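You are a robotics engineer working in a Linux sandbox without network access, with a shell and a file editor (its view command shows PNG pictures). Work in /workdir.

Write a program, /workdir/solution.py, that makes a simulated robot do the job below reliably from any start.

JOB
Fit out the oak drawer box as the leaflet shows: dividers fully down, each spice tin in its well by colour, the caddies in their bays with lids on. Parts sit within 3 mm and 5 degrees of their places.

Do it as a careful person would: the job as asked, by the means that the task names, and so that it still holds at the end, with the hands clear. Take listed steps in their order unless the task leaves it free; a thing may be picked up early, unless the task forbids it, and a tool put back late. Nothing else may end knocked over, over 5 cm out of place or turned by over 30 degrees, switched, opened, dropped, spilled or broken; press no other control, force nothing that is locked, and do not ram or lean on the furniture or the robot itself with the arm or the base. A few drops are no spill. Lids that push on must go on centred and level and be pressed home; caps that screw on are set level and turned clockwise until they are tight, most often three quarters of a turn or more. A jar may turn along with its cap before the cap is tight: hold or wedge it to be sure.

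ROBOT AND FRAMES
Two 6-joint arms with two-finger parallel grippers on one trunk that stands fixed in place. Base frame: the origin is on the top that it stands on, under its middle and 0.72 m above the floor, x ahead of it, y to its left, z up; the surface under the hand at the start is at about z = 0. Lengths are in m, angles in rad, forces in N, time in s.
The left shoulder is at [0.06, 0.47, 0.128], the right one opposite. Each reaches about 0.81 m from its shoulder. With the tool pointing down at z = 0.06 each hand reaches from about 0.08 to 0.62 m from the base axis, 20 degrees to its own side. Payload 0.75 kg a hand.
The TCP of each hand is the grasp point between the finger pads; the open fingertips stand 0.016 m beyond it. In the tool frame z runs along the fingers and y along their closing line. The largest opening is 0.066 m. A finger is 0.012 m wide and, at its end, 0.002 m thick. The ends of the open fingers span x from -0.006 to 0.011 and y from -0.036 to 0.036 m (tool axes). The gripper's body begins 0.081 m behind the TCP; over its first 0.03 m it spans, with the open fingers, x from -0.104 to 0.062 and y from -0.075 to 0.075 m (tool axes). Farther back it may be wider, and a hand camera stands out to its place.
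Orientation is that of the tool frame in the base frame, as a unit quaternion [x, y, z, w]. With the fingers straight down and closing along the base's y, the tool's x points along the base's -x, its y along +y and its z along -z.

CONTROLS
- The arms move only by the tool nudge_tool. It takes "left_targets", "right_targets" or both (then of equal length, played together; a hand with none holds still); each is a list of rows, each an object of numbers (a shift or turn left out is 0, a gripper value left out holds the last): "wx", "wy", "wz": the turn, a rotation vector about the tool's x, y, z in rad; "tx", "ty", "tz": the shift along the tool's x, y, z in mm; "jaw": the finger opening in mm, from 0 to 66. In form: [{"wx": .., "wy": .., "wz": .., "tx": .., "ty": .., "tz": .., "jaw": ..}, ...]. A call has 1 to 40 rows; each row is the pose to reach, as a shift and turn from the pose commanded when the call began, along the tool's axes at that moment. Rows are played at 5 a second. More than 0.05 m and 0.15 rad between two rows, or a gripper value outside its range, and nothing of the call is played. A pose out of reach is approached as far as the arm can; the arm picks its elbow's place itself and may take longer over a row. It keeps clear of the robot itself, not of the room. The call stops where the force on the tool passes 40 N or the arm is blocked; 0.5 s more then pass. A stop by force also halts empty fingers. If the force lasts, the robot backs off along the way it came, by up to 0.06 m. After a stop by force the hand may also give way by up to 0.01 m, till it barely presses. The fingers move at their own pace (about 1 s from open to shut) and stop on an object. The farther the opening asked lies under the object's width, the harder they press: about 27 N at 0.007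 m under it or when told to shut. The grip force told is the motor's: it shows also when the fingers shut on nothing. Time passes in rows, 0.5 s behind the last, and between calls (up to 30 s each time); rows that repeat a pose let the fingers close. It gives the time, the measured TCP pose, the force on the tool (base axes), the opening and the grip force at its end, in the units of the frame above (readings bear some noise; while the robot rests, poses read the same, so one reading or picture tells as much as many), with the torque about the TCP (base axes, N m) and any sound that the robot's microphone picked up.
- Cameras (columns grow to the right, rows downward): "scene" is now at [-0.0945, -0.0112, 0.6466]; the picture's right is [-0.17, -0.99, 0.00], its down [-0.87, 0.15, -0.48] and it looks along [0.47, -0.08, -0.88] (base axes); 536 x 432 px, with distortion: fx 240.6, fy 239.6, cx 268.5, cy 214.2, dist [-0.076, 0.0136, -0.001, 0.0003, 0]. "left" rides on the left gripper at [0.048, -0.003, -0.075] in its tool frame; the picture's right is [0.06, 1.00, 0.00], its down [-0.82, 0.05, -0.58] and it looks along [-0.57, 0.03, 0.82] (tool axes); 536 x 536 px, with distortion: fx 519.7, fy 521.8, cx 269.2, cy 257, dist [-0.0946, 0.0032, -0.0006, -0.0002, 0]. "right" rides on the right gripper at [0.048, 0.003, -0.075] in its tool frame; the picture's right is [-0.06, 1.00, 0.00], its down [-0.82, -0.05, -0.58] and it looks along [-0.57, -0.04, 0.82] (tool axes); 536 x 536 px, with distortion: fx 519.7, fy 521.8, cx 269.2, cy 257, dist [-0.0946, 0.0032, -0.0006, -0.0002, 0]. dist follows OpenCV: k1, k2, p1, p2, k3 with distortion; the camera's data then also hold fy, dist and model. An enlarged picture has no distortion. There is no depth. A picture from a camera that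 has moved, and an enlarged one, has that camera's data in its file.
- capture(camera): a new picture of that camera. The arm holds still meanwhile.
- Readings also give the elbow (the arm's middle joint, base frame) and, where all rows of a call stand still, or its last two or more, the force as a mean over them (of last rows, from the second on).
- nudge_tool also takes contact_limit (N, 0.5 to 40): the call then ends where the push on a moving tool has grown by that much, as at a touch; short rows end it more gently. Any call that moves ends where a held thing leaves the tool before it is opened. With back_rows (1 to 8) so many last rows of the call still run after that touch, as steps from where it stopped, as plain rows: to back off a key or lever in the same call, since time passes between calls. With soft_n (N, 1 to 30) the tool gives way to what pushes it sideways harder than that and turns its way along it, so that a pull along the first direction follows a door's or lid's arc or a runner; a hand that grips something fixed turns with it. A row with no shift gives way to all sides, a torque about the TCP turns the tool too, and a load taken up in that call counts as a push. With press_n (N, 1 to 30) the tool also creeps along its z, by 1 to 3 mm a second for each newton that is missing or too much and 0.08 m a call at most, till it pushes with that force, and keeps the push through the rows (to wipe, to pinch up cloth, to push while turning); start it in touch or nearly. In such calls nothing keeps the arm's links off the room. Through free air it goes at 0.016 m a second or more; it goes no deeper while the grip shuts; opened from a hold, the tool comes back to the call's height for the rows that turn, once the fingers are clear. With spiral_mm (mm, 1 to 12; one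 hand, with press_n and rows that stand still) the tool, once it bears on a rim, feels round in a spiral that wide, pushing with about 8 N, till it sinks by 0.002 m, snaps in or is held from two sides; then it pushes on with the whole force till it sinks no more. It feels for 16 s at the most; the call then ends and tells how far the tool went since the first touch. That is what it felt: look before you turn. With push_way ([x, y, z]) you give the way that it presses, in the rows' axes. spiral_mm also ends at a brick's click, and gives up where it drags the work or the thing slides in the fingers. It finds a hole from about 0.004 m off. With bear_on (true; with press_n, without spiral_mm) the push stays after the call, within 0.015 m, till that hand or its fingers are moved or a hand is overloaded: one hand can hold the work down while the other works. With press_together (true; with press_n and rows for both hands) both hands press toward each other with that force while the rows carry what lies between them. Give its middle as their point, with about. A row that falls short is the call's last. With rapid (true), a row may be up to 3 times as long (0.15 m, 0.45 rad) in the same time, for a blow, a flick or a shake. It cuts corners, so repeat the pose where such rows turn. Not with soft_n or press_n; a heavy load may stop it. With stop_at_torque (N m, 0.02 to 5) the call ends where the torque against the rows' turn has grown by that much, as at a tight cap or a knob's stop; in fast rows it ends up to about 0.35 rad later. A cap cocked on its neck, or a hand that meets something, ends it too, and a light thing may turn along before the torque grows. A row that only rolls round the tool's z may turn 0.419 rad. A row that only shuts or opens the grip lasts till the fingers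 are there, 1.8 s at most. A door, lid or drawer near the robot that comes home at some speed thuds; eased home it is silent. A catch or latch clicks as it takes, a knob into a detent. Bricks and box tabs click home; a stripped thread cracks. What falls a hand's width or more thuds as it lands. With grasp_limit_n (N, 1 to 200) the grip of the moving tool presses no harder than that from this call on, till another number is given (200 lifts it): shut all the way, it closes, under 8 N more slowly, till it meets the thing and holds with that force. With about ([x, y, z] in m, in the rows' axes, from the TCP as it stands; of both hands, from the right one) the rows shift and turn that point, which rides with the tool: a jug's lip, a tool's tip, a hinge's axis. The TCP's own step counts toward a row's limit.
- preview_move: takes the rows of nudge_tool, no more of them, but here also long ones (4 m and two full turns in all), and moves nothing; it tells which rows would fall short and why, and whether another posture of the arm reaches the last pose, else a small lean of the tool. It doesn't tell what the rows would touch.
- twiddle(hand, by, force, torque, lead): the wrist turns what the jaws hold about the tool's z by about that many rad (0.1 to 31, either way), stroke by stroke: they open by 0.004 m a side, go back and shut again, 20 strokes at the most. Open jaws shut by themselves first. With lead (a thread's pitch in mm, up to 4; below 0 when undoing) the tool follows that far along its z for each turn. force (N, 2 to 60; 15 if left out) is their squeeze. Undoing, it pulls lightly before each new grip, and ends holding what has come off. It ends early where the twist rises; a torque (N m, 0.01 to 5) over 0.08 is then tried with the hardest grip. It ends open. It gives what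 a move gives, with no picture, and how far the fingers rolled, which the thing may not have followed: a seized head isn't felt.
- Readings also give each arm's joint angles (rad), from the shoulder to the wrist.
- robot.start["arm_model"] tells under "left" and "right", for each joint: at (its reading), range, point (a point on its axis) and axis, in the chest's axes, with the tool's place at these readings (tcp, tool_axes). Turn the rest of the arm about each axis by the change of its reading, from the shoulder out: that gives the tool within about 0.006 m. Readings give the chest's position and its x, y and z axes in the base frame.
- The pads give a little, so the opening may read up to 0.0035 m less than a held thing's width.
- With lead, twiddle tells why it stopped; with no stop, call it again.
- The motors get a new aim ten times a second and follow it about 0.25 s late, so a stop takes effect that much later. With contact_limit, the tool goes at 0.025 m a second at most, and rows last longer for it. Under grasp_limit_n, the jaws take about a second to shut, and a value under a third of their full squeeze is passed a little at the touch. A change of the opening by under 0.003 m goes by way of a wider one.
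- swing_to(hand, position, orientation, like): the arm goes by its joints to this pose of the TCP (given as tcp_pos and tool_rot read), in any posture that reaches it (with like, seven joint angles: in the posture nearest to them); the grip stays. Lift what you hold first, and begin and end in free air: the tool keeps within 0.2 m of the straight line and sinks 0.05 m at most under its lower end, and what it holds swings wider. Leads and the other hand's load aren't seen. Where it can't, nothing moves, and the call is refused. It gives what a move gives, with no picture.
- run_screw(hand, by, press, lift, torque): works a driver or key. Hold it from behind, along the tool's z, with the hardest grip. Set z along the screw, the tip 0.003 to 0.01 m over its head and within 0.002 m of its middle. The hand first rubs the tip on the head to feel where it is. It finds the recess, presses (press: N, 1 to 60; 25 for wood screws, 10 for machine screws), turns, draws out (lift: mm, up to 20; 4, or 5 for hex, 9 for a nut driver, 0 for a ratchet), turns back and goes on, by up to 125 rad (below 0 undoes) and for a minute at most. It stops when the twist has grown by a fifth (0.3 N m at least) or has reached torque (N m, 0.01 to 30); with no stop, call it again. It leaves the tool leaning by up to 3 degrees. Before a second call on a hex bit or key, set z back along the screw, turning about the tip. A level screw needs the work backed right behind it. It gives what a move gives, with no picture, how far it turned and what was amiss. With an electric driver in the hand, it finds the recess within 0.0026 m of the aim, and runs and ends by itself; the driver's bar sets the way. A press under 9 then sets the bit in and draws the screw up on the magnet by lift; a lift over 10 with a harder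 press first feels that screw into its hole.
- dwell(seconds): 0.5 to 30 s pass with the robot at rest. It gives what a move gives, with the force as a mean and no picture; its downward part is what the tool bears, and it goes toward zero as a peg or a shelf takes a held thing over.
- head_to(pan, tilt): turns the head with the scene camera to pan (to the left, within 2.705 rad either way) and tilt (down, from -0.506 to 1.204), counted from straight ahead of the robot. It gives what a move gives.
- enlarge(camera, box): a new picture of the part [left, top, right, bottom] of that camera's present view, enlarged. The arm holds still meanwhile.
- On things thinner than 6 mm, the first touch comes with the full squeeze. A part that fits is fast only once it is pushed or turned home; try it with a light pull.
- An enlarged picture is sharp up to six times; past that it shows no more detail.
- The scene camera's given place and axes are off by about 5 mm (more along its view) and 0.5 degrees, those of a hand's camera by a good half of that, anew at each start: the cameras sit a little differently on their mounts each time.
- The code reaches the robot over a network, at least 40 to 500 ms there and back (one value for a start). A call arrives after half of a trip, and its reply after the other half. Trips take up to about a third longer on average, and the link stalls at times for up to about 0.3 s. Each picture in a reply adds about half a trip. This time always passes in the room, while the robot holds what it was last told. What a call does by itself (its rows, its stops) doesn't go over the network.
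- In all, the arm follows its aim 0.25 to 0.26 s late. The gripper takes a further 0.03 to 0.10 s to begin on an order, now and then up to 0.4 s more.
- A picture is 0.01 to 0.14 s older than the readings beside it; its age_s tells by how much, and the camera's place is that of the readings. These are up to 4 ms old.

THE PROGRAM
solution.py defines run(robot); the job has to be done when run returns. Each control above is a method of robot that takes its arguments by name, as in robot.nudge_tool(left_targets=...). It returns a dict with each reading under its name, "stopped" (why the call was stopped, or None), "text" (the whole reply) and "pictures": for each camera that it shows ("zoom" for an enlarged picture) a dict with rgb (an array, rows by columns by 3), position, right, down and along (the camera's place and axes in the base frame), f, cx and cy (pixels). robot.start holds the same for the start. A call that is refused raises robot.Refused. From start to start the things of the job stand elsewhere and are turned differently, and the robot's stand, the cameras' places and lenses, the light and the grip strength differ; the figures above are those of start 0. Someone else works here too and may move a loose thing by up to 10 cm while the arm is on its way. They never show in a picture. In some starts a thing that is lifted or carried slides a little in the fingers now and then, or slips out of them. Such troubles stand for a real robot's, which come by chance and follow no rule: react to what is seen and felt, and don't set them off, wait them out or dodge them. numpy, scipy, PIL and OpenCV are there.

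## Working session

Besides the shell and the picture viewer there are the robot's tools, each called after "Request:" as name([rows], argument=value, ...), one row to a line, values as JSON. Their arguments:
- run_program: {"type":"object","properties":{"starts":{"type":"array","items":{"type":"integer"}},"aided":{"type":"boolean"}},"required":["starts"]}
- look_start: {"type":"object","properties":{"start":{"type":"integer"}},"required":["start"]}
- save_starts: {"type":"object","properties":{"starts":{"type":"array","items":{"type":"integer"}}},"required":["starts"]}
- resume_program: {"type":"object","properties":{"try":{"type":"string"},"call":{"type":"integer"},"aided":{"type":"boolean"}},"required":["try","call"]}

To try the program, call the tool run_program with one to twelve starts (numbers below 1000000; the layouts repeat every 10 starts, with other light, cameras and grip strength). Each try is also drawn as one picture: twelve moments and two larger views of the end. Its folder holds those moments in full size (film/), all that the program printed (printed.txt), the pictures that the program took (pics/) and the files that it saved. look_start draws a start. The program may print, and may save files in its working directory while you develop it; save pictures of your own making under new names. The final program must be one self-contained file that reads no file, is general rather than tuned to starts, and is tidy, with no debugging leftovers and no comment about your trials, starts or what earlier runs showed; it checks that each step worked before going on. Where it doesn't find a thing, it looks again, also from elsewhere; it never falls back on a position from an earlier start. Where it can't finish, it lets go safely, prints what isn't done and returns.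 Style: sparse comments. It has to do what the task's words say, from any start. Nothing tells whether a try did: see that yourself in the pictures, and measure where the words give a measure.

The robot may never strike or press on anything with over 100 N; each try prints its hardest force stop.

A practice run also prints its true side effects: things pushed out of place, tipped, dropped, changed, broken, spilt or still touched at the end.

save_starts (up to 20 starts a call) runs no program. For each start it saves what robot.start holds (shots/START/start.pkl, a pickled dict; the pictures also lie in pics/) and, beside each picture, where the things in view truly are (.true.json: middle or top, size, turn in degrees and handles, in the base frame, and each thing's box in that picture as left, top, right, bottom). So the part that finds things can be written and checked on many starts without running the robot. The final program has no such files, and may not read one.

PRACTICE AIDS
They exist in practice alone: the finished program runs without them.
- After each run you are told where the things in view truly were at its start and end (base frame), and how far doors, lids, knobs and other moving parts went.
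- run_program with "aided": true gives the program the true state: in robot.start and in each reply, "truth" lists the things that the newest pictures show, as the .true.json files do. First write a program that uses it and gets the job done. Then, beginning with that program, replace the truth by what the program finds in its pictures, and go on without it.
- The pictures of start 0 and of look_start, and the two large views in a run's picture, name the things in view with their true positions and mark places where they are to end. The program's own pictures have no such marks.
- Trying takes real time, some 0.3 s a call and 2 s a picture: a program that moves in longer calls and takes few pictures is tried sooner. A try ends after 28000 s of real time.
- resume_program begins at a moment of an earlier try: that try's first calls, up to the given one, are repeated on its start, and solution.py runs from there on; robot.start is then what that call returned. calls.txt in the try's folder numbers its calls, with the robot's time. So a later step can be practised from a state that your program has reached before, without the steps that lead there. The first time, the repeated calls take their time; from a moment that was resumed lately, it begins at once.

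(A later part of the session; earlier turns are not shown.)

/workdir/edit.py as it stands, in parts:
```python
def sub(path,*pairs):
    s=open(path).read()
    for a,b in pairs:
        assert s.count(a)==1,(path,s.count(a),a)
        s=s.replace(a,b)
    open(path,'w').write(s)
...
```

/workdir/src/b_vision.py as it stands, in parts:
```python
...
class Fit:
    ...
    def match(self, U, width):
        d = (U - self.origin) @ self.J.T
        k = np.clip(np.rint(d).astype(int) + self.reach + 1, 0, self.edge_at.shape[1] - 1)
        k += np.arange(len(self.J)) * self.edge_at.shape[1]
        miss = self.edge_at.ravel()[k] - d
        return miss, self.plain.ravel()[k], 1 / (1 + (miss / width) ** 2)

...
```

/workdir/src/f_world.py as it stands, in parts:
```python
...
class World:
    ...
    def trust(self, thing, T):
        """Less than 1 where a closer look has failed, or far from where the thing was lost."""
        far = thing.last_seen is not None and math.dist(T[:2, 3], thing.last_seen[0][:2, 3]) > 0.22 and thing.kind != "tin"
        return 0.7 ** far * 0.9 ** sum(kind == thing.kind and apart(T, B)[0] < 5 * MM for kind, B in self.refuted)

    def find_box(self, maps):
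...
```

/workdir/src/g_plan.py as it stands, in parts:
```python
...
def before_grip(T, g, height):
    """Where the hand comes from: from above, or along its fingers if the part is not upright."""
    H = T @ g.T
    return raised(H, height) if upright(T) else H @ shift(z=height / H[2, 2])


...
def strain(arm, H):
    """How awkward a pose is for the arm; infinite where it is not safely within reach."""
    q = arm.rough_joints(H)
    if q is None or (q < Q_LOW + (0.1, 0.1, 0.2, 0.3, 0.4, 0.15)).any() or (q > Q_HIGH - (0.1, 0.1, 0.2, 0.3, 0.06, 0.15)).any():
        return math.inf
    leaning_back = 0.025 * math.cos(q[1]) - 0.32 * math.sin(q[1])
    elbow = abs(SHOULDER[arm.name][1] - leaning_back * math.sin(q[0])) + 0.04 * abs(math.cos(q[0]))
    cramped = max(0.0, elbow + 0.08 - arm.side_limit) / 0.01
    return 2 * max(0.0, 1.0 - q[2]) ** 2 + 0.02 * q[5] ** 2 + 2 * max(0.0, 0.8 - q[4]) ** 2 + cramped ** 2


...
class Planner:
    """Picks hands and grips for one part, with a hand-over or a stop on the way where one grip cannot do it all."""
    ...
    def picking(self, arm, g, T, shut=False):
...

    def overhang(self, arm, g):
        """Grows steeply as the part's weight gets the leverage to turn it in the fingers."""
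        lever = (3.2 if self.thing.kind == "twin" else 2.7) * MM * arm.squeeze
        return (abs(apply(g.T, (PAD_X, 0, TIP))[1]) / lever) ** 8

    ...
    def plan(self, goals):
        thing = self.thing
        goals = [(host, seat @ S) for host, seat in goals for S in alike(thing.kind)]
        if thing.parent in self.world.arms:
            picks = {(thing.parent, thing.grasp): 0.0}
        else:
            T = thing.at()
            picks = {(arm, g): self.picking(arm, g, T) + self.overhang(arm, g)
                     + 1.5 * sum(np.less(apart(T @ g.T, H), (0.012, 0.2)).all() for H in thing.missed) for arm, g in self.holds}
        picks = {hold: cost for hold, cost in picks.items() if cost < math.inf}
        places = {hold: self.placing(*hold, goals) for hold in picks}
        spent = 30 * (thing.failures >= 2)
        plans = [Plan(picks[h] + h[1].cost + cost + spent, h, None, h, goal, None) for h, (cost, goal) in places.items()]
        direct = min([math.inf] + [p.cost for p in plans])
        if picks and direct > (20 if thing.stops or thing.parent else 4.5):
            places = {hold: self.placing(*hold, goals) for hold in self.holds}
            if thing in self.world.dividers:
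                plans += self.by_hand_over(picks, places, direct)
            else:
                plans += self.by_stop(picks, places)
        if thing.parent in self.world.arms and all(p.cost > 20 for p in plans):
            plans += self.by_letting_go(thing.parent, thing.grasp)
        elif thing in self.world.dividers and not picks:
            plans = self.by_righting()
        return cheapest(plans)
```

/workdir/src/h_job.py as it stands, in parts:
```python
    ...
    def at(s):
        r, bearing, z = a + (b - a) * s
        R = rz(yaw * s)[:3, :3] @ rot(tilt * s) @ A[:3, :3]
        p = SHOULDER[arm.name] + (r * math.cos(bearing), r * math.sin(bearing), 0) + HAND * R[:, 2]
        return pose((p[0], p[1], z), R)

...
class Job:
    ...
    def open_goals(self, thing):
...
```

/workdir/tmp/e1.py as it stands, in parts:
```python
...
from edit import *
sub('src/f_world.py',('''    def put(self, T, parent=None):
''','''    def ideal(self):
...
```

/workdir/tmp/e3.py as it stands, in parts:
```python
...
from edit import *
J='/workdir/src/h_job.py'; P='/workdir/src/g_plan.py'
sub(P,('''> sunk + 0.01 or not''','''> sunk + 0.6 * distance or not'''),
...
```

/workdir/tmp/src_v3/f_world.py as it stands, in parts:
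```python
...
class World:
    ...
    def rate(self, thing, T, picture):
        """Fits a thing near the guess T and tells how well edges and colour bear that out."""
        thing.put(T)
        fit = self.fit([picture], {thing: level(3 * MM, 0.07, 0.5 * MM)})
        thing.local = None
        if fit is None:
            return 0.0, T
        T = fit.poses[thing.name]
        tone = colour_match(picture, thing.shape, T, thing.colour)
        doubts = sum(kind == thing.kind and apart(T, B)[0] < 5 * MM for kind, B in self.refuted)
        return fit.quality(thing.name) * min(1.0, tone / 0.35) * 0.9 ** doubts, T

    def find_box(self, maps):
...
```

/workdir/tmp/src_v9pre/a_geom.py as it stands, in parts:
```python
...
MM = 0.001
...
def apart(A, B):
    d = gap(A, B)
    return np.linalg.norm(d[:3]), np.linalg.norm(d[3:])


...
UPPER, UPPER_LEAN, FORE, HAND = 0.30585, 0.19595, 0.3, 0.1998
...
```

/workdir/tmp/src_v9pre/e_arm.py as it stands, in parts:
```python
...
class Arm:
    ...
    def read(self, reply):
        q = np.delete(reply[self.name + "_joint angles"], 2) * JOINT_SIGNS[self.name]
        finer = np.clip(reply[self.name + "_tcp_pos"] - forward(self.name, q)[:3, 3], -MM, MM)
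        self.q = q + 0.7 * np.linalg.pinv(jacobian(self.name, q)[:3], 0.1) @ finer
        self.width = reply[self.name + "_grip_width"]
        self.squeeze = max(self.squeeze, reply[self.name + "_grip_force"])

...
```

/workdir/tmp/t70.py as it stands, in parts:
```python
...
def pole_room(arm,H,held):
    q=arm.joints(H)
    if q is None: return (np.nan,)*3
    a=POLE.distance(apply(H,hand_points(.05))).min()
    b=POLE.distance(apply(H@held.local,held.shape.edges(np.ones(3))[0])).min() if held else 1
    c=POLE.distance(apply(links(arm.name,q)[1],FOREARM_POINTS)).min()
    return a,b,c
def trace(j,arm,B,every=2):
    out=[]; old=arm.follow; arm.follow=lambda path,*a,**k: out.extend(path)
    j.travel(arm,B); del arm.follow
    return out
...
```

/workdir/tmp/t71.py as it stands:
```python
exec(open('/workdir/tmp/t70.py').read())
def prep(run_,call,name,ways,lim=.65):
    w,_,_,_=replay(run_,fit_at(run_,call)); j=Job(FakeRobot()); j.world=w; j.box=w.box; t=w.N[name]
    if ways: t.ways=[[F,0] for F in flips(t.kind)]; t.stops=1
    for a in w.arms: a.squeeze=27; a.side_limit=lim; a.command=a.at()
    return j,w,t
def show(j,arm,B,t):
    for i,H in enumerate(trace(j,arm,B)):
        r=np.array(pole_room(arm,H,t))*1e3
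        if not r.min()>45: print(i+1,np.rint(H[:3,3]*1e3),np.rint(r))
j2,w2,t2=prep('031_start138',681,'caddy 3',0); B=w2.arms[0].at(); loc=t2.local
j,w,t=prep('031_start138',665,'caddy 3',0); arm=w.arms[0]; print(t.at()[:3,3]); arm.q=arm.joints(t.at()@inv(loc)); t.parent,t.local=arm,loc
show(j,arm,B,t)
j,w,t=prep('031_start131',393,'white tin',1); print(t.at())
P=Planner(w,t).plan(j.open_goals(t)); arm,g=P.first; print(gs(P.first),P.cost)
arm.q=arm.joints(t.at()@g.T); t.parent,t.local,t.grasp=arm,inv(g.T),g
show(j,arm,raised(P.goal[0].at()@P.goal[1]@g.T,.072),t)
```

Request:
run_program(starts=[140,141,142,143,144,145,147,166], aided=true)

```text
start 140: the program ran to its end; ended at 1355 s after 714 calls; force stops 0; side effects: none; picture: runs/033_start140/film.png
truly, at the start (base frame, m): oak drawer box middle [0.354, -0.122, 0.039], turned -89.0 degrees; dark grooved divider middle [0.355, 0.095, 0.026], turned -90.0 degrees; twin slot divider middle [0.355, 0.135, 0.026], turned 0.0 degrees; cross divider middle [0.355, 0.215, 0.026], turned -90.0 degrees; cross divider middle [0.355, 0.175, 0.026], turned -90.0 degrees; dark spice rack middle [0.357, -0.325, 0.011], turned -93.0 degrees; red paprika tin middle [0.45, -0.404, 0.03], turned 2.0 degrees; yellow turmeric tin middle [0.333, -0.599, 0.03], turned -66.0 degrees; green oregano tin middle [0.297, -0.406, 0.03], turned -74.0 degrees; white salt tin middle [0.342, -0.494, 0.03], turned -102.0 degrees; black pepper tin middle [0.17, -0.37, 0.03], turned 48.0 degrees; oak caddy middle [0.242, 0.369, 0.027], turned -13.0 degrees; caddy lid middle [0.444, -0.494, 0.013], turned -30.0 degrees; oak caddy middle [0.565, 0.235, 0.027], turned 29.0 degrees; caddy lid middle [0.464,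 -0.672, 0.013], turned -179.0 degrees; oak caddy middle [0.537, 0.418, 0.027], turned 115.0 degrees
truly, at the end (base frame, m): oak drawer box middle [0.354, -0.122, 0.039], turned -89.0 degrees; dark grooved divider middle [0.329, -0.188, 0.03], turned -89.0 degrees; twin slot divider middle [0.352, -0.088, 0.03], turned -89.0 degrees; cross divider middle [0.329, -0.122, 0.03], turned -89.0 degrees; cross divider middle [0.328, -0.056, 0.03], turned -89.0 degrees; dark spice rack middle [0.331, -0.222, 0.021], turned -89.0 degrees; red paprika tin middle [0.24, -0.223, 0.04], turned 18.0 degrees; yellow turmeric tin middle [0.285, -0.222, 0.04], turned 100.0 degrees; green oregano tin middle [0.332, -0.221, 0.04], turned -133.0 degrees; white salt tin middle [0.378, -0.22, 0.04], turned 35.0 degrees; black pepper tin middle [0.422, -0.221, 0.04], turned 39.0 degrees; oak caddy middle [0.401, -0.02, 0.037], turned 90.0 degrees; caddy lid middle [0.402, -0.087, 0.071], turned -89.0 degrees; oak caddy middle [0.402, -0.153, 0.037], turned -89.0 degrees; caddy lid middle [0.403, -0.154, 0.071], turned 91.0 degrees; oak caddy middle [0.402, -0.087, 0.037], turned 91.0 degrees
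caddy 3: let go for practice
lid 2: let go for practice
lid 3: let go for practice
The drawer box is fitted out.
real 1868 robot 1337 pics 321 calls 714

start 141: the program ran to its end; ended at 1616 s after 760 calls; force stops 0; side effects: none; picture: runs/033_start141/film.png
truly, at the start (base frame, m): oak drawer box middle [0.271, -0.119, 0.039], turned -96.0 degrees; dark grooved divider middle [0.355, 0.095, 0.026], turned -90.0 degrees; twin slot divider middle [0.355, 0.135, 0.026], turned 0.0 degrees; cross divider middle [0.355, 0.215, 0.026], turned -90.0 degrees; cross divider middle [0.355, 0.175, 0.026], turned -90.0 degrees; dark spice rack middle [0.306, -0.348, 0.011], turned -89.0 degrees; red paprika tin middle [0.486, -0.405, 0.03], turned -108.0 degrees; yellow turmeric tin middle [0.238, -0.501, 0.03], turned 2.0 degrees; green oregano tin middle [0.412, -0.439, 0.03], turned -97.0 degrees; white salt tin middle [0.335, -0.496, 0.03], turned -2.0 degrees; black pepper tin middle [0.274, -0.438, 0.03], turned -89.0 degrees; oak caddy middle [0.375, 0.451, 0.027], turned -73.0 degrees; caddy lid middle [0.441, -0.51, 0.013], turned -92.0 degrees; oak caddy middle [0.445, 0.344, 0.027], turned 125.0 degrees; caddy lid middle [0.381, -0.612, 0.013], turned -108.0 degrees; oak caddy middle [0.258, 0.414, 0.027], turned 14.0 degrees
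truly, at the end (base frame, m): oak drawer box middle [0.271, -0.119, 0.039], turned -96.0 degrees; dark grooved divider middle [0.239, -0.183, 0.03], turned -96.0 degrees; twin slot divider middle [0.273, -0.086, 0.03], turned -96.0 degrees; cross divider middle [0.246, -0.117, 0.03], turned -96.0 degrees; cross divider middle [0.254, -0.051, 0.03], turned -96.0 degrees; dark spice rack middle [0.235, -0.215, 0.021], turned -96.0 degrees; red paprika tin middle [0.144, -0.206, 0.04], turned -84.0 degrees; yellow turmeric tin middle [0.19, -0.21, 0.04], turned 146.0 degrees; green oregano tin middle [0.236, -0.216, 0.04], turned 32.0 degrees; white salt tin middle [0.281, -0.22, 0.04], turned 142.0 degrees; black pepper tin middle [0.326, -0.226, 0.04], turned -83.0 degrees; oak caddy middle [0.329, -0.025, 0.037], turned -97.0 degrees; caddy lid middle [0.315, -0.157, 0.071], turned -96.0 degrees; oak caddy middle [0.315, -0.157, 0.037], turned 83.0 degrees; caddy lid middle [0.322, -0.092, 0.071], turned -96.0 degrees; oak caddy middle [0.322, -0.092, 0.037], turned 84.0 degrees
rack: let go for practice
black tin: it is not where it was
caddy 1: let go for practice
caddy 1: stopped in row 9 (right hand): the held thing left the tool
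lid 2: let go for practice
lid 3: let go for practice
The drawer box is fitted out.
real 2165 robot 1594 pics 364 calls 760

start 142: the program ran to its end; ended at 2065 s after 1022 calls; force stops 0; side effects: none; picture: runs/033_start142/film.png
truly, at the start (base frame, m): oak drawer box middle [0.306, -0.014, 0.039], turned -87.0 degrees; dark grooved divider middle [0.355, 0.195, 0.026], turned -90.0 degrees; twin slot divider middle [0.355, 0.235, 0.026], turned 0.0 degrees; cross divider middle [0.355, 0.315, 0.026], turned -90.0 degrees; cross divider middle [0.355, 0.275, 0.026], turned -90.0 degrees; dark spice rack middle [0.323, -0.23, 0.011], turned -86.0 degrees; red paprika tin middle [0.457, -0.334, 0.03], turned -89.0 degrees; yellow turmeric tin middle [0.201, -0.401, 0.03], turned -61.0 degrees; green oregano tin middle [0.323, -0.32, 0.03], turned 0.0 degrees; white salt tin middle [0.313, -0.425, 0.03], turned -40.0 degrees; black pepper tin middle [0.141, -0.246, 0.03], turned 84.0 degrees; oak caddy middle [0.361, 0.409, 0.027], turned -59.0 degrees; caddy lid middle [0.424, -0.44, 0.013], turned -94.0 degrees; oak caddy middle [0.573, 0.257, 0.027], turned 166.0 degrees; caddy lid middle [0.35, -0.563, 0.013], turned -54.0 degrees; oak caddy middle [0.467, 0.434, 0.027], turned -167.0 degrees
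truly, at the end (base frame, m): oak drawer box middle [0.306, -0.014, 0.039], turned -87.0 degrees; dark grooved divider middle [0.284, -0.082, 0.03], turned -87.0 degrees; twin slot divider middle [0.302, 0.02, 0.03], turned -87.0 degrees; cross divider middle [0.28, -0.016, 0.03], turned -87.0 degrees; cross divider middle [0.277, 0.051, 0.03], turned -87.0 degrees; dark spice rack middle [0.286, -0.114, 0.021], turned -87.0 degrees; red paprika tin middle [0.195, -0.12, 0.04], turned -70.0 degrees; yellow turmeric tin middle [0.241, -0.117, 0.04], turned 60.0 degrees; green oregano tin middle [0.286, -0.114, 0.04], turned 108.0 degrees; white salt tin middle [0.333, -0.112, 0.04], turned 83.0 degrees; black pepper tin middle [0.379, -0.11, 0.04], turned 147.0 degrees; oak caddy middle [0.355, -0.044, 0.037], turned 93.0 degrees; caddy lid middle [0.329, -0.416, 0.014], turned 106.0 degrees; oak caddy middle [0.347, 0.087, 0.037], turned -87.0 degrees; caddy lid middle [0.353, 0.023, 0.071], turned 93.0 degrees; oak caddy middle [0.352, 0.022, 0.037], turned -87.0 degrees
cross divider 2: something near it has moved
caddy 2: let go for practice
lid 1: let go for practice
lid 1: no way to grip it
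lid 1: no way to grip it
lid 1: no way to grip it
lid 1: no way to grip it
lid 1: no way to grip it
lid 1: no way to grip it
lid 1: no way to grip it
lid 2: let go for practice
lid 1: no way to grip it
lid 1: no way to grip it
lid 1: no way to grip it
lid 1: no way to grip it
lid 1: no way to grip it
lid 1: no way to grip it
lid 1: no way to grip it
lid 1: no way to grip it
lid 1: no way to grip it
lid 1: the grip missed
lid 1: the fingers met something
lid 1: the grip missed
^^^^
<run_path>._Cap: dev cap

real 2856 robot 2065 pics 601 calls 1022

start 143: the program ran to its end; ended at 2257 s after 1087 calls; force stops 0; side effects: none; picture: runs/033_start143/film.png
truly, at the start (base frame, m): oak drawer box middle [0.342, -0.033, 0.039], turned -92.0 degrees; dark grooved divider middle [0.355, 0.195, 0.026], turned -90.0 degrees; twin slot divider middle [0.355, 0.235, 0.026], turned 0.0 degrees; cross divider middle [0.355, 0.315, 0.026], turned -90.0 degrees; cross divider middle [0.355, 0.275, 0.026], turned -90.0 degrees; dark spice rack middle [0.342, -0.234, 0.011], turned -90.0 degrees; red paprika tin middle [0.477, -0.386, 0.03], turned -110.0 degrees; yellow turmeric tin middle [0.228, -0.407, 0.03], turned 117.0 degrees; green oregano tin middle [0.407, -0.343, 0.03], turned 69.0 degrees; white salt tin middle [0.385, -0.441, 0.03], turned 127.0 degrees; black pepper tin middle [0.309, -0.345, 0.03], turned -121.0 degrees; oak caddy middle [0.349, 0.39, 0.027], turned 136.0 degrees; caddy lid middle [0.466, -0.478, 0.013], turned 168.0 degrees; oak caddy middle [0.235, 0.512, 0.027], turned 178.0 degrees; caddy lid middle [0.484, -0.584, 0.013], turned 87.0 degrees; oak caddy middle [0.393, 0.529, 0.027], turned -166.0 degrees
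truly, at the end (base frame, m): oak drawer box middle [0.342, -0.033, 0.039], turned -92.0 degrees; dark grooved divider middle [0.315, -0.098, 0.03], turned -92.0 degrees; twin slot divider middle [0.342, 0.001, 0.03], turned -92.0 degrees; cross divider middle [0.317, -0.032, 0.03], turned -92.0 degrees; cross divider middle [0.32, 0.035, 0.03], turned -92.0 degrees; dark spice rack middle [0.314, -0.131, 0.021], turned -92.0 degrees; red paprika tin middle [0.222, -0.128, 0.04], turned -96.0 degrees; yellow turmeric tin middle [0.267, -0.129, 0.04], turned -125.0 degrees; green oregano tin middle [0.314, -0.13, 0.04], turned -172.0 degrees; white salt tin middle [0.36, -0.133, 0.04], turned -100.0 degrees; black pepper tin middle [0.406, -0.135, 0.04], turned 119.0 degrees; oak caddy middle [0.39, 0.0, 0.037], turned 88.0 degrees; caddy lid middle [0.495, -0.193, 0.014], turned 14.0 degrees; oak caddy middle [0.393, 0.065, 0.037], turned 88.0 degrees; caddy lid middle [0.389, -0.067, 0.071], turned 88.0 degrees; oak caddy middle [0.389, -0.067, 0.037], turned -92.0 degrees
rack: let go for practice
caddy 1: let go for practice
caddy 1: it is not where it was
lid 1: let go for practice
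lid 1: no way to get at it
lid 1: no way to get at it
lid 1: no way to get at it
lid 2: let go for practice
lid 2: it is not where it was
lid 2: it is not where it was
lid 2: it lies another way up
lid 2: it is not where it was
lid 2: it is not where it was
lid 2: no way to grip it
lid 2: no way to grip it
lid 2: no way to get at it
lid 2: it is not where it was
lid 2: no way to get at it
lid 2: it is not where it was
lid 2: no way to get at it
lid 2: no way to get at it
lid 2: no way to get at it
^^^^
<run_path>._Cap: dev cap

real 3189 robot 2230 pics 696 calls 1087

start 144: the program ran to its end; ended at 2125 s after 1030 calls; force stops 0; side effects: none; picture: runs/033_start144/film.png
truly, at the start (base frame, m): oak drawer box middle [0.314, -0.133, 0.039], turned -1.0 degrees; dark grooved divider middle [0.355, 0.095, 0.026], turned -90.0 degrees; twin slot divider middle [0.355, 0.135, 0.026], turned 0.0 degrees; cross divider middle [0.355, 0.215, 0.026], turned -90.0 degrees; cross divider middle [0.355, 0.175, 0.026], turned -90.0 degrees; dark spice rack middle [0.355, -0.335, 0.011], turned -90.0 degrees; red paprika tin middle [0.394, -0.416, 0.03], turned -173.0 degrees; yellow turmeric tin middle [0.117, -0.355, 0.03], turned -90.0 degrees; green oregano tin middle [0.228, -0.444, 0.03], turned 81.0 degrees; white salt tin middle [0.302, -0.556, 0.03], turned 68.0 degrees; black pepper tin middle [0.187, -0.376, 0.03], turned -43.0 degrees; oak caddy middle [0.56, 0.291, 0.027], turned -136.0 degrees; caddy lid middle [0.448, -0.486, 0.013], turned -86.0 degrees; oak caddy middle [0.406, 0.321, 0.027], turned 55.0 degrees; caddy lid middle [0.438, -0.621, 0.013], turned -91.0 degrees; oak caddy middle [0.203, 0.381, 0.027], turned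 146.0 degrees
truly, at the end (base frame, m): oak drawer box middle [0.314, -0.133, 0.039], turned -1.0 degrees; dark grooved divider middle [0.38, -0.16, 0.03], turned -1.0 degrees; twin slot divider middle [0.28, -0.135, 0.03], turned -2.0 degrees; cross divider middle [0.313, -0.159, 0.03], turned -2.0 degrees; cross divider middle [0.247, -0.157, 0.03], turned -1.0 degrees; dark spice rack middle [0.414, -0.161, 0.021], turned 179.0 degrees; red paprika tin middle [0.413, -0.253, 0.04], turned 110.0 degrees; yellow turmeric tin middle [0.414, -0.206, 0.04], turned -136.0 degrees; green oregano tin middle [0.414, -0.161, 0.04], turned 20.0 degrees; white salt tin middle [0.416, -0.115, 0.04], turned 126.0 degrees; black pepper tin middle [0.416, -0.069, 0.04], turned 121.0 degrees; oak caddy middle [0.67, 0.047, 0.028], turned -164.0 degrees; caddy lid middle [0.216, -0.084, 0.071], turned -2.0 degrees; oak caddy middle [0.216, -0.084, 0.037], turned -2.0 degrees; caddy lid middle [0.283, -0.086, 0.071], turned 179.0 degrees; oak caddy middle [0.283, -0.086, 0.037], turned 179.0 degrees
rack: let go for practice
caddy 1: let go for practice
caddy 1: no way to get at it
caddy 1: no way to get at it
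caddy 1: no way to get at it
caddy 1: no way to get at it
caddy 1: no way to get at it
caddy 1: no way to get at it
caddy 1: no way to get at it
lid 2: let go for practice
caddy 1: no way to get at it
caddy 1: no way to get at it
caddy 1: no way to get at it
caddy 1: no way to get at it
caddy 1: no way to get at it
caddy 1: no way to get at it
caddy 1: no way to get at it
caddy 1: no way to get at it
caddy 1: no way to get at it
caddy 1: no way to get at it
caddy 1: no way to get at it
caddy 1: no way to get at it
caddy 1: no way to get at it
^^^^
<run_path>._Cap: dev cap

real 3322 robot 1516 pics 696 calls 1030

start 145: the program ran to its end; ended at 1838 s after 785 calls; force stops 0; side effects: none; picture: runs/033_start145/film.png
truly, at the start (base frame, m): oak drawer box middle [0.302, -0.105, 0.039], turned -170.0 degrees; dark grooved divider middle [0.355, 0.095, 0.026], turned -90.0 degrees; twin slot divider middle [0.355, 0.135, 0.026], turned 0.0 degrees; cross divider middle [0.355, 0.215, 0.026], turned -90.0 degrees; cross divider middle [0.355, 0.175, 0.026], turned -90.0 degrees; dark spice rack middle [0.35, -0.344, 0.011], turned -93.0 degrees; red paprika tin middle [0.468, -0.417, 0.03], turned -93.0 degrees; yellow turmeric tin middle [0.266, -0.548, 0.03], turned 158.0 degrees; green oregano tin middle [0.374, -0.424, 0.03], turned -86.0 degrees; white salt tin middle [0.301, -0.459, 0.03], turned 88.0 degrees; black pepper tin middle [0.102, -0.349, 0.03], turned 144.0 degrees; oak caddy middle [0.53, 0.43, 0.027], turned 40.0 degrees; caddy lid middle [0.424, -0.513, 0.013], turned -82.0 degrees; oak caddy middle [0.491, 0.308, 0.027], turned -68.0 degrees; caddy lid middle [0.458, -0.629, 0.013], turned 165.0 degrees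; oak caddy middle [0.219, 0.342, 0.027], turned 70.0 degrees
truly, at the end (base frame, m): oak drawer box middle [0.302, -0.105, 0.039], turned -170.0 degrees; dark grooved divider middle [0.232, -0.091, 0.03], turned -170.0 degrees; twin slot divider middle [0.336, -0.097, 0.03], turned -170.0 degrees; cross divider middle [0.363, -0.069, 0.03], turned -170.0 degrees; cross divider middle [0.298, -0.08, 0.03], turned -170.0 degrees; dark spice rack middle [0.2, -0.096, 0.021], turned -170.0 degrees; red paprika tin middle [0.185, -0.006, 0.04], turned 23.0 degrees; yellow turmeric tin middle [0.191, -0.05, 0.04], turned -133.0 degrees; green oregano tin middle [0.2, -0.096, 0.04], turned -43.0 degrees; white salt tin middle [0.209, -0.141, 0.04], turned 130.0 degrees; black pepper tin middle [0.216, -0.187, 0.04], turned 124.0 degrees; oak caddy middle [0.41, -0.134, 0.037], turned 10.0 degrees; caddy lid middle [0.345, -0.146, 0.071], turned 10.0 degrees; oak caddy middle [0.278, -0.156, 0.037], turned 10.0 degrees; caddy lid middle [0.41, -0.134, 0.071], turned -170.0 degrees; oak caddy middle [0.344, -0.146, 0.037], turned -170.0 degrees
rack: let go for practice
white tin: stopped in row 12 (right hand): the held thing left the tool
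caddy 2: stopped in row 19 (left hand): the held thing left the tool
caddy 3: let go for practice
lid 1: let go for practice
lid 3: let go for practice
The drawer box is fitted out.
real 2433 robot 1815 pics 373 calls 785

start 147: the program ran to its end; ended at 2072 s after 838 calls; force stops 0; side effects: none; picture: runs/033_start147/film.png
truly, at the start (base frame, m): oak drawer box middle [0.337, -0.098, 0.039], turned -92.0 degrees; dark grooved divider middle [0.355, 0.095, 0.026], turned -90.0 degrees; twin slot divider middle [0.355, 0.135, 0.026], turned 0.0 degrees; cross divider middle [0.355, 0.215, 0.026], turned -90.0 degrees; cross divider middle [0.355, 0.175, 0.026], turned -90.0 degrees; dark spice rack middle [0.3, -0.311, 0.012], turned -88.0 degrees; red paprika tin middle [0.46, -0.351, 0.03], turned -119.0 degrees; yellow turmeric tin middle [0.218, -0.517, 0.03], turned -23.0 degrees; green oregano tin middle [0.386, -0.387, 0.03], turned -72.0 degrees; white salt tin middle [0.358, -0.478, 0.03], turned -145.0 degrees; black pepper tin middle [0.29, -0.492, 0.03], turned 109.0 degrees; oak caddy middle [0.288, 0.284, 0.027], turned -103.0 degrees; caddy lid middle [0.468, -0.48, 0.013], turned -73.0 degrees; oak caddy middle [0.541, 0.354, 0.027], turned 19.0 degrees; caddy lid middle [0.316, -0.63, 0.013], turned -168.0 degrees; oak caddy middle [0.308, 0.445, 0.027], turned 31.0 degrees
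truly, at the end (base frame, m): oak drawer box middle [0.337, -0.098, 0.039], turned -92.0 degrees; dark grooved divider middle [0.31, -0.164, 0.03], turned -93.0 degrees; twin slot divider middle [0.337, -0.064, 0.03], turned -92.0 degrees; cross divider middle [0.313, -0.098, 0.03], turned -92.0 degrees; cross divider middle [0.315, -0.031, 0.03], turned -92.0 degrees; dark spice rack middle [0.308, -0.197, 0.021], turned -92.0 degrees; red paprika tin middle [0.215, -0.193, 0.04], turned -106.0 degrees; yellow turmeric tin middle [0.262, -0.194, 0.04], turned 124.0 degrees; green oregano tin middle [0.308, -0.197, 0.04], turned 46.0 degrees; white salt tin middle [0.354, -0.198, 0.04], turned -12.0 degrees; black pepper tin middle [0.4, -0.201, 0.04], turned 136.0 degrees; oak caddy middle [0.387, -0.067, 0.037], turned 88.0 degrees; caddy lid middle [0.465, -0.48, 0.013], turned -75.0 degrees; oak caddy middle [0.39, 0.0, 0.037], turned -92.0 degrees; caddy lid middle [0.387, -0.066, 0.071], turned -92.0 degrees; oak caddy middle [0.06, 0.119, 0.027], turned 30.0 degrees
caddy 3: let go for practice
caddy 3: it lies another way up
caddy 3: the right arm fell short
caddy 3: the right arm fell short
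caddy 3: the right arm fell short
caddy 3: the right arm fell short
caddy 3: the right arm fell short
caddy 3: the right arm fell short
caddy 3: the right arm fell short
caddy 3: the right arm fell short
caddy 3: the right arm fell short
caddy 3: the right arm fell short
lid 2: let go for practice
caddy 3: the right arm fell short
caddy 3: the right arm fell short
caddy 3: the right arm fell short
caddy 3: the right arm fell short
caddy 3: the right arm fell short
caddy 3: the right arm fell short
caddy 3: the right arm fell short
caddy 3: the right arm fell short
caddy 3: the right arm fell short
^^^^
<run_path>._Cap: dev cap

real 2550 robot 2072 pics 389 calls 838

start 166: the program ran to its end; ended at 1631 s after 766 calls; force stops 0; side effects: none; picture: runs/033_start166/film.png
truly, at the start (base frame, m): oak drawer box middle [0.265, -0.12, 0.039], turned -90.0 degrees; dark grooved divider middle [0.255, 0.095, 0.026], turned -90.0 degrees; twin slot divider middle [0.255, 0.135, 0.026], turned 0.0 degrees; cross divider middle [0.255, 0.215, 0.026], turned -90.0 degrees; cross divider middle [0.255, 0.175, 0.026], turned -90.0 degrees; dark spice rack middle [0.18, -0.324, 0.011], turned -94.0 degrees; red paprika tin middle [0.368, -0.344, 0.03], turned -88.0 degrees; yellow turmeric tin middle [0.191, -0.516, 0.03], turned 123.0 degrees; green oregano tin middle [0.21, -0.42, 0.03], turned 9.0 degrees; white salt tin middle [0.273, -0.557, 0.03], turned 149.0 degrees; black pepper tin middle [0.018, -0.315, 0.03], turned 109.0 degrees; oak caddy middle [0.059, 0.246, 0.027], turned -118.0 degrees; caddy lid middle [0.305, -0.436, 0.013], turned -59.0 degrees; oak caddy middle [0.44, 0.315, 0.027], turned -66.0 degrees; caddy lid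 middle [0.37, -0.608, 0.013], turned -158.0 degrees; oak caddy middle [0.27, 0.29, 0.027], turned 119.0 degrees
truly, at the end (base frame, m): oak drawer box middle [0.265, -0.12, 0.039], turned -90.0 degrees; dark grooved divider middle [0.24, -0.187, 0.03], turned -90.0 degrees; twin slot divider middle [0.263, -0.086, 0.03], turned -90.0 degrees; cross divider middle [0.24, -0.119, 0.03], turned -90.0 degrees; cross divider middle [0.24, -0.054, 0.03], turned -90.0 degrees; dark spice rack middle [0.24, -0.219, 0.021], turned -90.0 degrees; red paprika tin middle [0.149, -0.22, 0.04], turned -88.0 degrees; yellow turmeric tin middle [0.194, -0.219, 0.04], turned -87.0 degrees; green oregano tin middle [0.24, -0.219, 0.04], turned 115.0 degrees; white salt tin middle [0.286, -0.219, 0.04], turned -60.0 degrees; black pepper tin middle [0.332, -0.22, 0.04], turned 35.0 degrees; oak caddy middle [0.312, -0.152, 0.037], turned 90.0 degrees; caddy lid middle [0.312, -0.152, 0.071], turned -90.0 degrees; oak caddy middle [0.313, -0.021, 0.037], turned -90.0 degrees; caddy lid middle [0.313, -0.021, 0.071], turned -90.0 degrees; oak caddy middle [0.313, -0.087, 0.037], turned -90.0 degrees
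caddy 3: let go for practice
caddy 3: it lies another way up
caddy 3: it lies another way up
caddy 3: it lies another way up
caddy 3: the grip missed
lid 1: let go for practice
lid 2: let go for practice
The drawer box is fitted out.
real 2328 robot 1612 pics 373 calls 766
```

```bash
cd /workdir; grep -E "PLAN|TROUBLE|SHORT|REFRESH" runs/033_start147/log.txt | awk '/caddy 3/{f=1} f' | head -28 | sed 's/  */ /g' | cut -c1-180; echo; cat runs/0*/printed.txt | grep -E "left the tool|left the fingers" | sed 's/ [0-9]:/:/; s/^[a-z]* tin/tin/; s/: stopped.*/ stop/' | sort | uniq -c; grep -A3 -h "lid.*left the" runs/0*/printed.txt | cut -c1-100 | head -40
```

```text
 488 PLAN caddy 3 L(0,0,43|10) STOP(100 -80 0) cost 2.9 14.4s real 1069 robot 921
 497 TROUBLE caddy 3 Dropped('let go for practice') ['(248 70 150)', '(239 -469 272)']
 525 REFRESH (135.0 214.3 54.0)(109.5 -142.9 -0.0) missing [] 
 525 PLAN caddy 3 L(0,0,14|-45) STOP(83 -107 44) cost 13.3 31.8s real 1304 robot 961
 530 TROUBLE caddy 3 Trouble('it lies another way up') ['(199 197 101)', '(239 -469 271)']
 535 REFRESH None missing [] 
 535 PLAN caddy 3 L(13,0,27|0) STOP(83 133 28) cost 12.8 47.3s real 1387 robot 1051
 554 PLAN caddy 3 R(-10,42,42|35) STOP(100 -160 0) cost 4.6 5.0s real 1449 robot 1117
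 557 SHORT ched as far as the arm can: row 22 (row 22: the arm would meet the robot's body; short by 0.006 m and 0.0 rad)
 557 TROUBLE caddy 3 Trouble('the right arm fell short') ['(240 471 269)', '(166 96 107)']
 563 REFRESH None missing [] 
 563 PLAN caddy 3 R(-10,42,42|35) STOP(100 -160 0) cost 5.8 6.6s real 1481 robot 1146
 566 SHORT ched as far as the arm can: row 21 (row 21: the arm would meet the robot's body; short by 0.007 m and 0.0 rad)
 566 TROUBLE caddy 3 Trouble('the right arm fell short') ['(240 471 269)', '(169 96 99)']
 572 REFRESH None missing [] 
 572 PLAN caddy 3 R(-10,42,42|35) STOP(100 -160 0) cost 7.0 9.4s real 1511 robot 1178
 575 SHORT ched as far as the arm can: row 21 (row 21: the arm would meet the robot's body; short by 0.011 m and 0.0 rad)
 575 TROUBLE caddy 3 Trouble('the right arm fell short') ['(240 471 269)', '(171 95 98)']
 581 REFRESH None missing [] 
 581 PLAN caddy 3 R(-10,42,42|35) STOP(100 -160 0) cost 8.2 9.9s real 1544 robot 1209
 584 SHORT ched as far as the arm can: row 21 (row 21: the arm would meet the robot's body; short by 0.008 m and 0.0 rad)
 584 TROUBLE caddy 3 Trouble('the right arm fell short') ['(240 471 269)', '(170 95 97)']
 590 REFRESH None missing [] 
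 590 PLAN caddy 3 R(-10,42,42|35) STOP(100 -160 0) cost 9.4 6.4s real 1574 robot 1241
 593 SHORT ched as far as the arm can: row 21 (row 21: the arm would meet the robot's body; short by 0.011 m and 0.0 rad)
 593 TROUBLE caddy 3 Trouble('the right arm fell short') ['(240 471 269)', '(171 96 98)']
 599 REFRESH None missing [] 
 599 PLAN caddy 3 R(-10,42,42|35) STOP(100 -160 0) cost 10.6 29.2s real 1626 robot 1272

      1 <run_path>.Trouble: the right arm was stopped stop
     13 caddy stop
      4 cross divider stop
      2 dark divider stop
      1 lid stop
      4 rack stop
     14 tin stop
      2 twin divider stop
      2 twin divider: it has left the fingers
lid 2: stopped in row 25 (left hand): the held thing left the tool
lid 2: it is not where it was
^^^^^^^^^^^^^^^^^^^^^^^^^^^^^^^^^^^^^
  File "solution.py", line 2261, in f
```

```bash
cd /workdir && for s in 142 143; do grep -E "PLAN|TROUBLE|SHORT|REFRESH" runs/033_start$s/log.txt | awk '/lid 1/{f=1} f' | head -24 | sed 's/  */ /g' | cut -c1-150; echo; done; grep -E "PLAN|TROUBLE|SHORT|REFRESH" runs/033_start144/log.txt | awk '/caddy 1/{f=1} f' | head -6 | sed 's/  */ /g' | cut -c1-150
```

```text
 474 PLAN lid 1 R(0,0,13|-0) cost 0.4 3.0s real 1012 robot 887
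 483 TROUBLE lid 1 Dropped('let go for practice') ['(242 470 270)', '(429 -176 140)']
 493 REFRESH (425.6 -260.7 25.7)(115.2 -138.3 0.0) missing [] 
 493 PLAN STROKE right (429 -242 13) (-3 -14 0) 0.0
 498 TROUBLE lid 1 Stuck('no way to grip it') ['(241 470 270)', '(240 -470 270)']
 521 REFRESH (410.7 -270.1 24.2)(84.9 -122.3 26.7) missing [] 
 521 PLAN STROKE right (426 -284 14) (-13 5 0) 0.0
 526 TROUBLE lid 1 Stuck('no way to grip it') ['(241 470 271)', '(240 -470 269)']
 549 REFRESH (395.6 -278.3 25.7)(106.4 -145.2 0.0) missing [] 
 549 PLAN STROKE right (401 -261 13) (-4 -13 0) 0.0
 554 TROUBLE lid 1 Stuck('no way to grip it') ['(241 470 271)', '(241 -470 270)']
 577 REFRESH (385.5 -287.5 24.6)(85.0 -123.0 26.2) missing [] 
 577 PLAN STROKE right (401 -301 14) (-13 5 0) 0.0
 582 TROUBLE lid 1 Stuck('no way to grip it') ['(241 470 271)', '(240 -470 268)']
 605 REFRESH (371.4 -296.1 25.7)(104.5 -146.6 -0.0) missing [] 
 605 PLAN STROKE right (377 -279 13) (-5 -13 0) 0.0
 610 TROUBLE lid 1 Stuck('no way to grip it') ['(242 470 271)', '(240 -470 268)']
 633 REFRESH (366.1 -306.3 24.5)(90.9 -119.6 27.9) missing [] 
 633 PLAN STROKE right (382 -318 14) (-13 4 0) 0.0
 638 TROUBLE lid 1 Stuck('no way to grip it') ['(242 470 271)', '(240 -469 269)']
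 663 REFRESH (358.8 -315.8 26.3)(100.9 -130.6 -25.1) missing [] 
 663 PLAN STROKE right (359 -296 14) (-4 -14 0) 0.0
 668 PLAN lid 2 R(0,-1,14|10) cost 0.8 3.9s real 1829 robot 1316
 678 TROUBLE lid 2 Dropped('let go for practice') ['(242 470 271)', '(305 -459 136)']

 594 PLAN lid 1 R(0,0,13|-0) cost 0.5 2.3s real 1699 robot 1257
 603 TROUBLE lid 1 Dropped('let go for practice') ['(240 471 269)', '(513 -518 123)']
 612 REFRESH (597.8 -431.0 25.7)(109.2 -143.1 -0.0) missing [] UNEXPLAINED caddy lid(493 -547 18)(-2 39)76
 612 TROUBLE lid 1 Stuck('no way to get at it') ['(240 471 269)', '(241 -471 269)']
 620 REFRESH (612.0 -220.5 25.7)(92.2 -154.6 -0.0) missing [] UNEXPLAINED caddy lid(493 -547 18)(-2 39)76
 620 TROUBLE lid 1 Stuck('no way to get at it') ['(240 471 269)', '(241 -471 269)']
 628 REFRESH (611.9 -220.5 25.7)(92.4 -154.5 -0.0) missing [] UNEXPLAINED caddy lid(493 -547 18)(-2 39)76
 628 TROUBLE lid 1 Stuck('no way to get at it') ['(240 471 269)', '(241 -471 269)']
 651 REFRESH (498.4 -540.1 7.0)(13.3 -11.2 98.7) missing [] 
 651 PLAN lid 1 R(0,0,13|-0) cost 0.5 3.9s real 1877 robot 1291
 687 PLAN lid 2 R(1,-1,14|-10) cost 0.9 1.1s real 1978 robot 1415
 696 TROUBLE lid 2 Dropped('let go for practice') ['(240 471 270)', '(490 -194 132)']
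 726 REFRESH (485.5 -256.9 46.6)(-68.6 0.4 -164.9) missing [] UNEXPLAINED caddy lid(522 -197 14)(-12 41)78
 726 PLAN lid 2 R(3,1,16|-30) cost 1.4 0.6s real 2109 robot 1454
 731 TROUBLE lid 2 Lost('it is not where it was') ['(239 471 270)', '(510 -265 107)']
 762 REFRESH (490.8 -256.6 41.3)(-68.5 0.4 -165.1) missing [] UNEXPLAINED caddy lid(522 -197 14)(-12 41)73
 762 PLAN lid 2 R(3,2,16|-30) cost 1.5 0.7s real 2266 robot 1526
 767 TROUBLE lid 2 Lost('it is not where it was') ['(240 471 270)', '(518 -271 101)']
 798 REFRESH (492.0 -259.4 40.1)(-68.8 -0.0 -165.6) missing [] UNEXPLAINED caddy lid(522 -197 14)(-12 41)75
 798 PLAN lid 2 R(3,0,16|30) cost 2.0 0.5s real 2410 robot 1606
 803 TROUBLE lid 2 Trouble('it lies another way up') ['(240 471 270)', '(511 -260 101)']
 832 REFRESH None missing [] UNEXPLAINED caddy lid(522 -197 14)(-12 41)76
 832 PLAN lid 2 R(2,2,16|-30) cost 2.4 0.2s real 2526 robot 1686
 837 TROUBLE lid 2 Lost('it is not where it was') ['(240 471 270)', '(524 -282 100)']

 441 PLAN caddy 1 L(26,0,43|-10) cost 1.9 1.5s real 1020 robot 865
 450 TROUBLE caddy 1 Dropped('let go for practice') ['(563 257 151)', '(240 -471 269)']
 480 REFRESH (693.0 68.5 28.0)(22.9 -87.9 22.9) missing [] 
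 480 TROUBLE caddy 1 Stuck('no way to get at it') ['(240 470 271)', '(240 -471 270)']
 504 REFRESH (693.2 68.6 28.0)(22.9 -87.9 22.9) missing [] 
 504 TROUBLE caddy 1 Stuck('no way to get at it') ['(240 471 270)', '(240 -471 270)']
```

```bash
cd /workdir && cat > tmp/t77.py <<'E'
src=open('/workdir/tmp/t71.py').read(); exec(src[:src.index('j2,w2')])
j,w,t=prep('033_start147',563,'caddy 3',1); print(t.at())
P=Planner(w,t).plan(j.open_goals(t)); arm,g=P.first; print(gs(P.first),P.cost)
h=max(.03,.1-(t.at()@g.T)[2,3]); print('grip',np.array(pole_room(arm,t.at()@g.T,None))*1e3)
B=before_grip(t.at(),g,h)
for i,H in enumerate(trace(j,arm,B)):
    r=np.array(pole_room(arm,H,None))*1e3
    if not r.min()>45: print(i+1,np.rint(H[:3,3]*1e3),np.rint(r))
E
export OMP_NUM_THREADS=1; python tmp/t77.py
```

```text
[[ 0.   -0.5  -0.86  0.08]
 [-0.    0.86 -0.5   0.13]
 [ 1.    0.   -0.    0.03]
 [ 0.    0.    0.    1.  ]]
R(-10,42,42|35) 4.616988745134625
grip [  17.05 1000.     65.62]
41 [210.  83. 146.] [  44. 1000.   36.]
42 [197.  91. 143.] [  26. 1000.   19.]
43 [200.  98. 140.] [  26. 1000.   18.]
44 [202. 104. 137.] [  27. 1000.   18.]
45 [205. 109. 134.] [  29. 1000.   18.]
46 [207. 112. 131.] [  30. 1000.   18.]
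47 [210. 114. 128.] [  32. 1000.   18.]
48 [212. 115. 125.] [  33. 1000.   17.]
49 [214. 116. 123.] [  34. 1000.   17.]
50 [216. 115. 121.] [  34. 1000.   17.]
51 [218. 114. 118.] [  34. 1000.   17.]
52 [219. 112. 116.] [  34. 1000.   17.]
53 [221. 109. 114.] [  34. 1000.   17.]
54 [223. 106. 112.] [  33. 1000.   17.]
55 [224. 103. 110.] [  32. 1000.   17.]
56 [225.  99. 108.] [  31. 1000.   17.]
57 [227.  96. 107.] [  30. 1000.   17.]
58 [215.  95. 107.] [  19. 1000.    5.]
59 [200.  95. 107.] [   7. 1000.   -9.]
60 [182.  95. 107.] [  -9. 1000.  -21.]
61 [162.  95. 106.] [ -21. 1000.  -16.]
62 [139.  94. 106.] [ -21. 1000.  -18.]
63 [115.  94. 106.] [ -22. 1000.   -6.]
64 [ 90.  94. 106.] [ -14. 1000.   18.]
65 [ 64.  93. 106.] [ -15. 1000.   41.]
66 [ 39.  93. 106.] [ -22. 1000.   62.]
67 [ 14.  93. 106.] [ -22. 1000.   82.]
68 [ -8.  93. 106.] [ -11. 1000.  100.]
69 [-29.  92. 106.] [   9. 1000.  116.]
70 [-47.  92. 105.] [  27. 1000.  129.]
71 [-61.  92. 105.] [  40. 1000.  139.]
```

```bash
cd /workdir && python - <<'E'
from edit import sub
sub('src/g_plan.py',
('''        return math.inf
    leaning_back''','''        return math.inf
    wrist = H[:3, 3] - HAND * H[:3, 2]
    if max(wrist[0], wrist[1] * arm.outward) < 0.07:  # behind the head's pole
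        return math.inf
    leaning_back'''),
('''            picks = {(arm, g): self.picking(arm, g, T) + self.overhang(arm, g)
                     + 1.5 * sum(np.less(apart(T @ g.T, H), (0.012, 0.2)).all() for H in thing.missed) for arm, g in self.holds}
''','''            picks = {(arm, g): self.picking(arm, g, T) + self.overhang(arm, g) + 1.5 * self.misses(T @ g.T) ** 1.7
                     for arm, g in self.holds}
'''),
('''    def overhang(self, arm, g):''','''    def misses(self, H):
        return sum(np.less(apart(H, tried), (0.012, 0.2)).all() for tried in self.thing.missed)

    def overhang(self, arm, g):'''))
sub('src/f_world.py',
('''        """Less than 1 where a closer look has failed, or far from where the thing was lost."""
''','''        """Less than 1 where a closer look has failed, far from where the thing was lost, or if a lid shows no knob."""
'''),
('''        return 0.7 ** far * 0.9 ** sum(kind == thing.kind and apart(T, B)[0] < 5 * MM for kind, B in self.refuted)
''','''        doubts = sum(kind == thing.kind and apart(T, B)[0] < 5 * MM for kind, B in self.refuted)
        return 0.7 ** far * 0.7 ** (thing.kind == "lid" and T[2, 2] < -0.5) * 0.9 ** doubts
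'''))
E
export OMP_NUM_THREADS=1; python tmp/t77.py; ./lg.sh 033_start143 696 731 "SEARCH|WAYS" 100 | awk '{print $1,$6,$7,$8,$9}' | tr '\n' ';'; python - <<'E'
import cv2,numpy as np,re
def fit_at(run,call): return max(int(m.group(2)) for l in open(f'/workdir/runs/{run}/log.txt') for m in [re.match(r' *(\d+) +fit (\d+)',l)] if m and int(m.group(1))<=call)
rows=[]
for c in (612,726,731):
    im=cv2.imread('/workdir/runs/033_start143/f%03d.jpg'%fit_at('033_start143',c)); z=np.zeros((536,1608,3),np.uint8); z[:,:im.shape[1]]=im; rows.append(z)
cv2.imwrite('/workdir/tmp/a.png',cv2.resize(np.vstack(rows),None,fx=.7,fy=.7,interpolation=cv2.INTER_AREA))
E
```

```text
[[ 0.   -0.5  -0.86  0.08]
 [-0.    0.86 -0.5   0.13]
 [ 1.    0.   -0.    0.03]
 [ 0.    0.    0.    1.  ]]
L(13,0,27|0) 13.065107307179503
grip [  40.03 1000.     72.26]
33 [ 73. 121. 114.] [  45. 1000.   81.]
34 [ 61. 119. 111.] [  40. 1000.   74.]
35 [ 61. 119. 100.] [  40. 1000.   74.]
716 (536 -199 7) q0.28;716 (554 -217 3) q0.21;716 (573 -212 11) q0.18;716 (489 -242 61) q0.36;716 (488 -256 49) q0.39;716 (504 -194 39) q0.23;716 (511 -194 45) q0.20;719 (488 -204 23) q0.16;719 (489 -200 67) q0.19;719 (488 -202 25) q0.16;719 (489 -202 56) q0.17;719 (487 -202 32) q0.14;719 (482 -244 57) q0.28;719 (467 -249 84) q0.33;719 (491 -238 40) q0.25;719 (479 -239 57) q0.31;721 (470 -475 4) q0.11;721 (518 -423 33) q0.35;721 (509 -417 42) q0.33;721 (519 -423 32) q0.35;721 (517 -419 34) q0.35;723 (589 -225 17) q0.19;723 (602 -244 36) q0.35;723 (577 -210 41) q0.28;723 (622 -234 53) q0.30;723 (573 -216 36) q0.29;726 192] turned 180 ;731 176] turned 180 ;
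```

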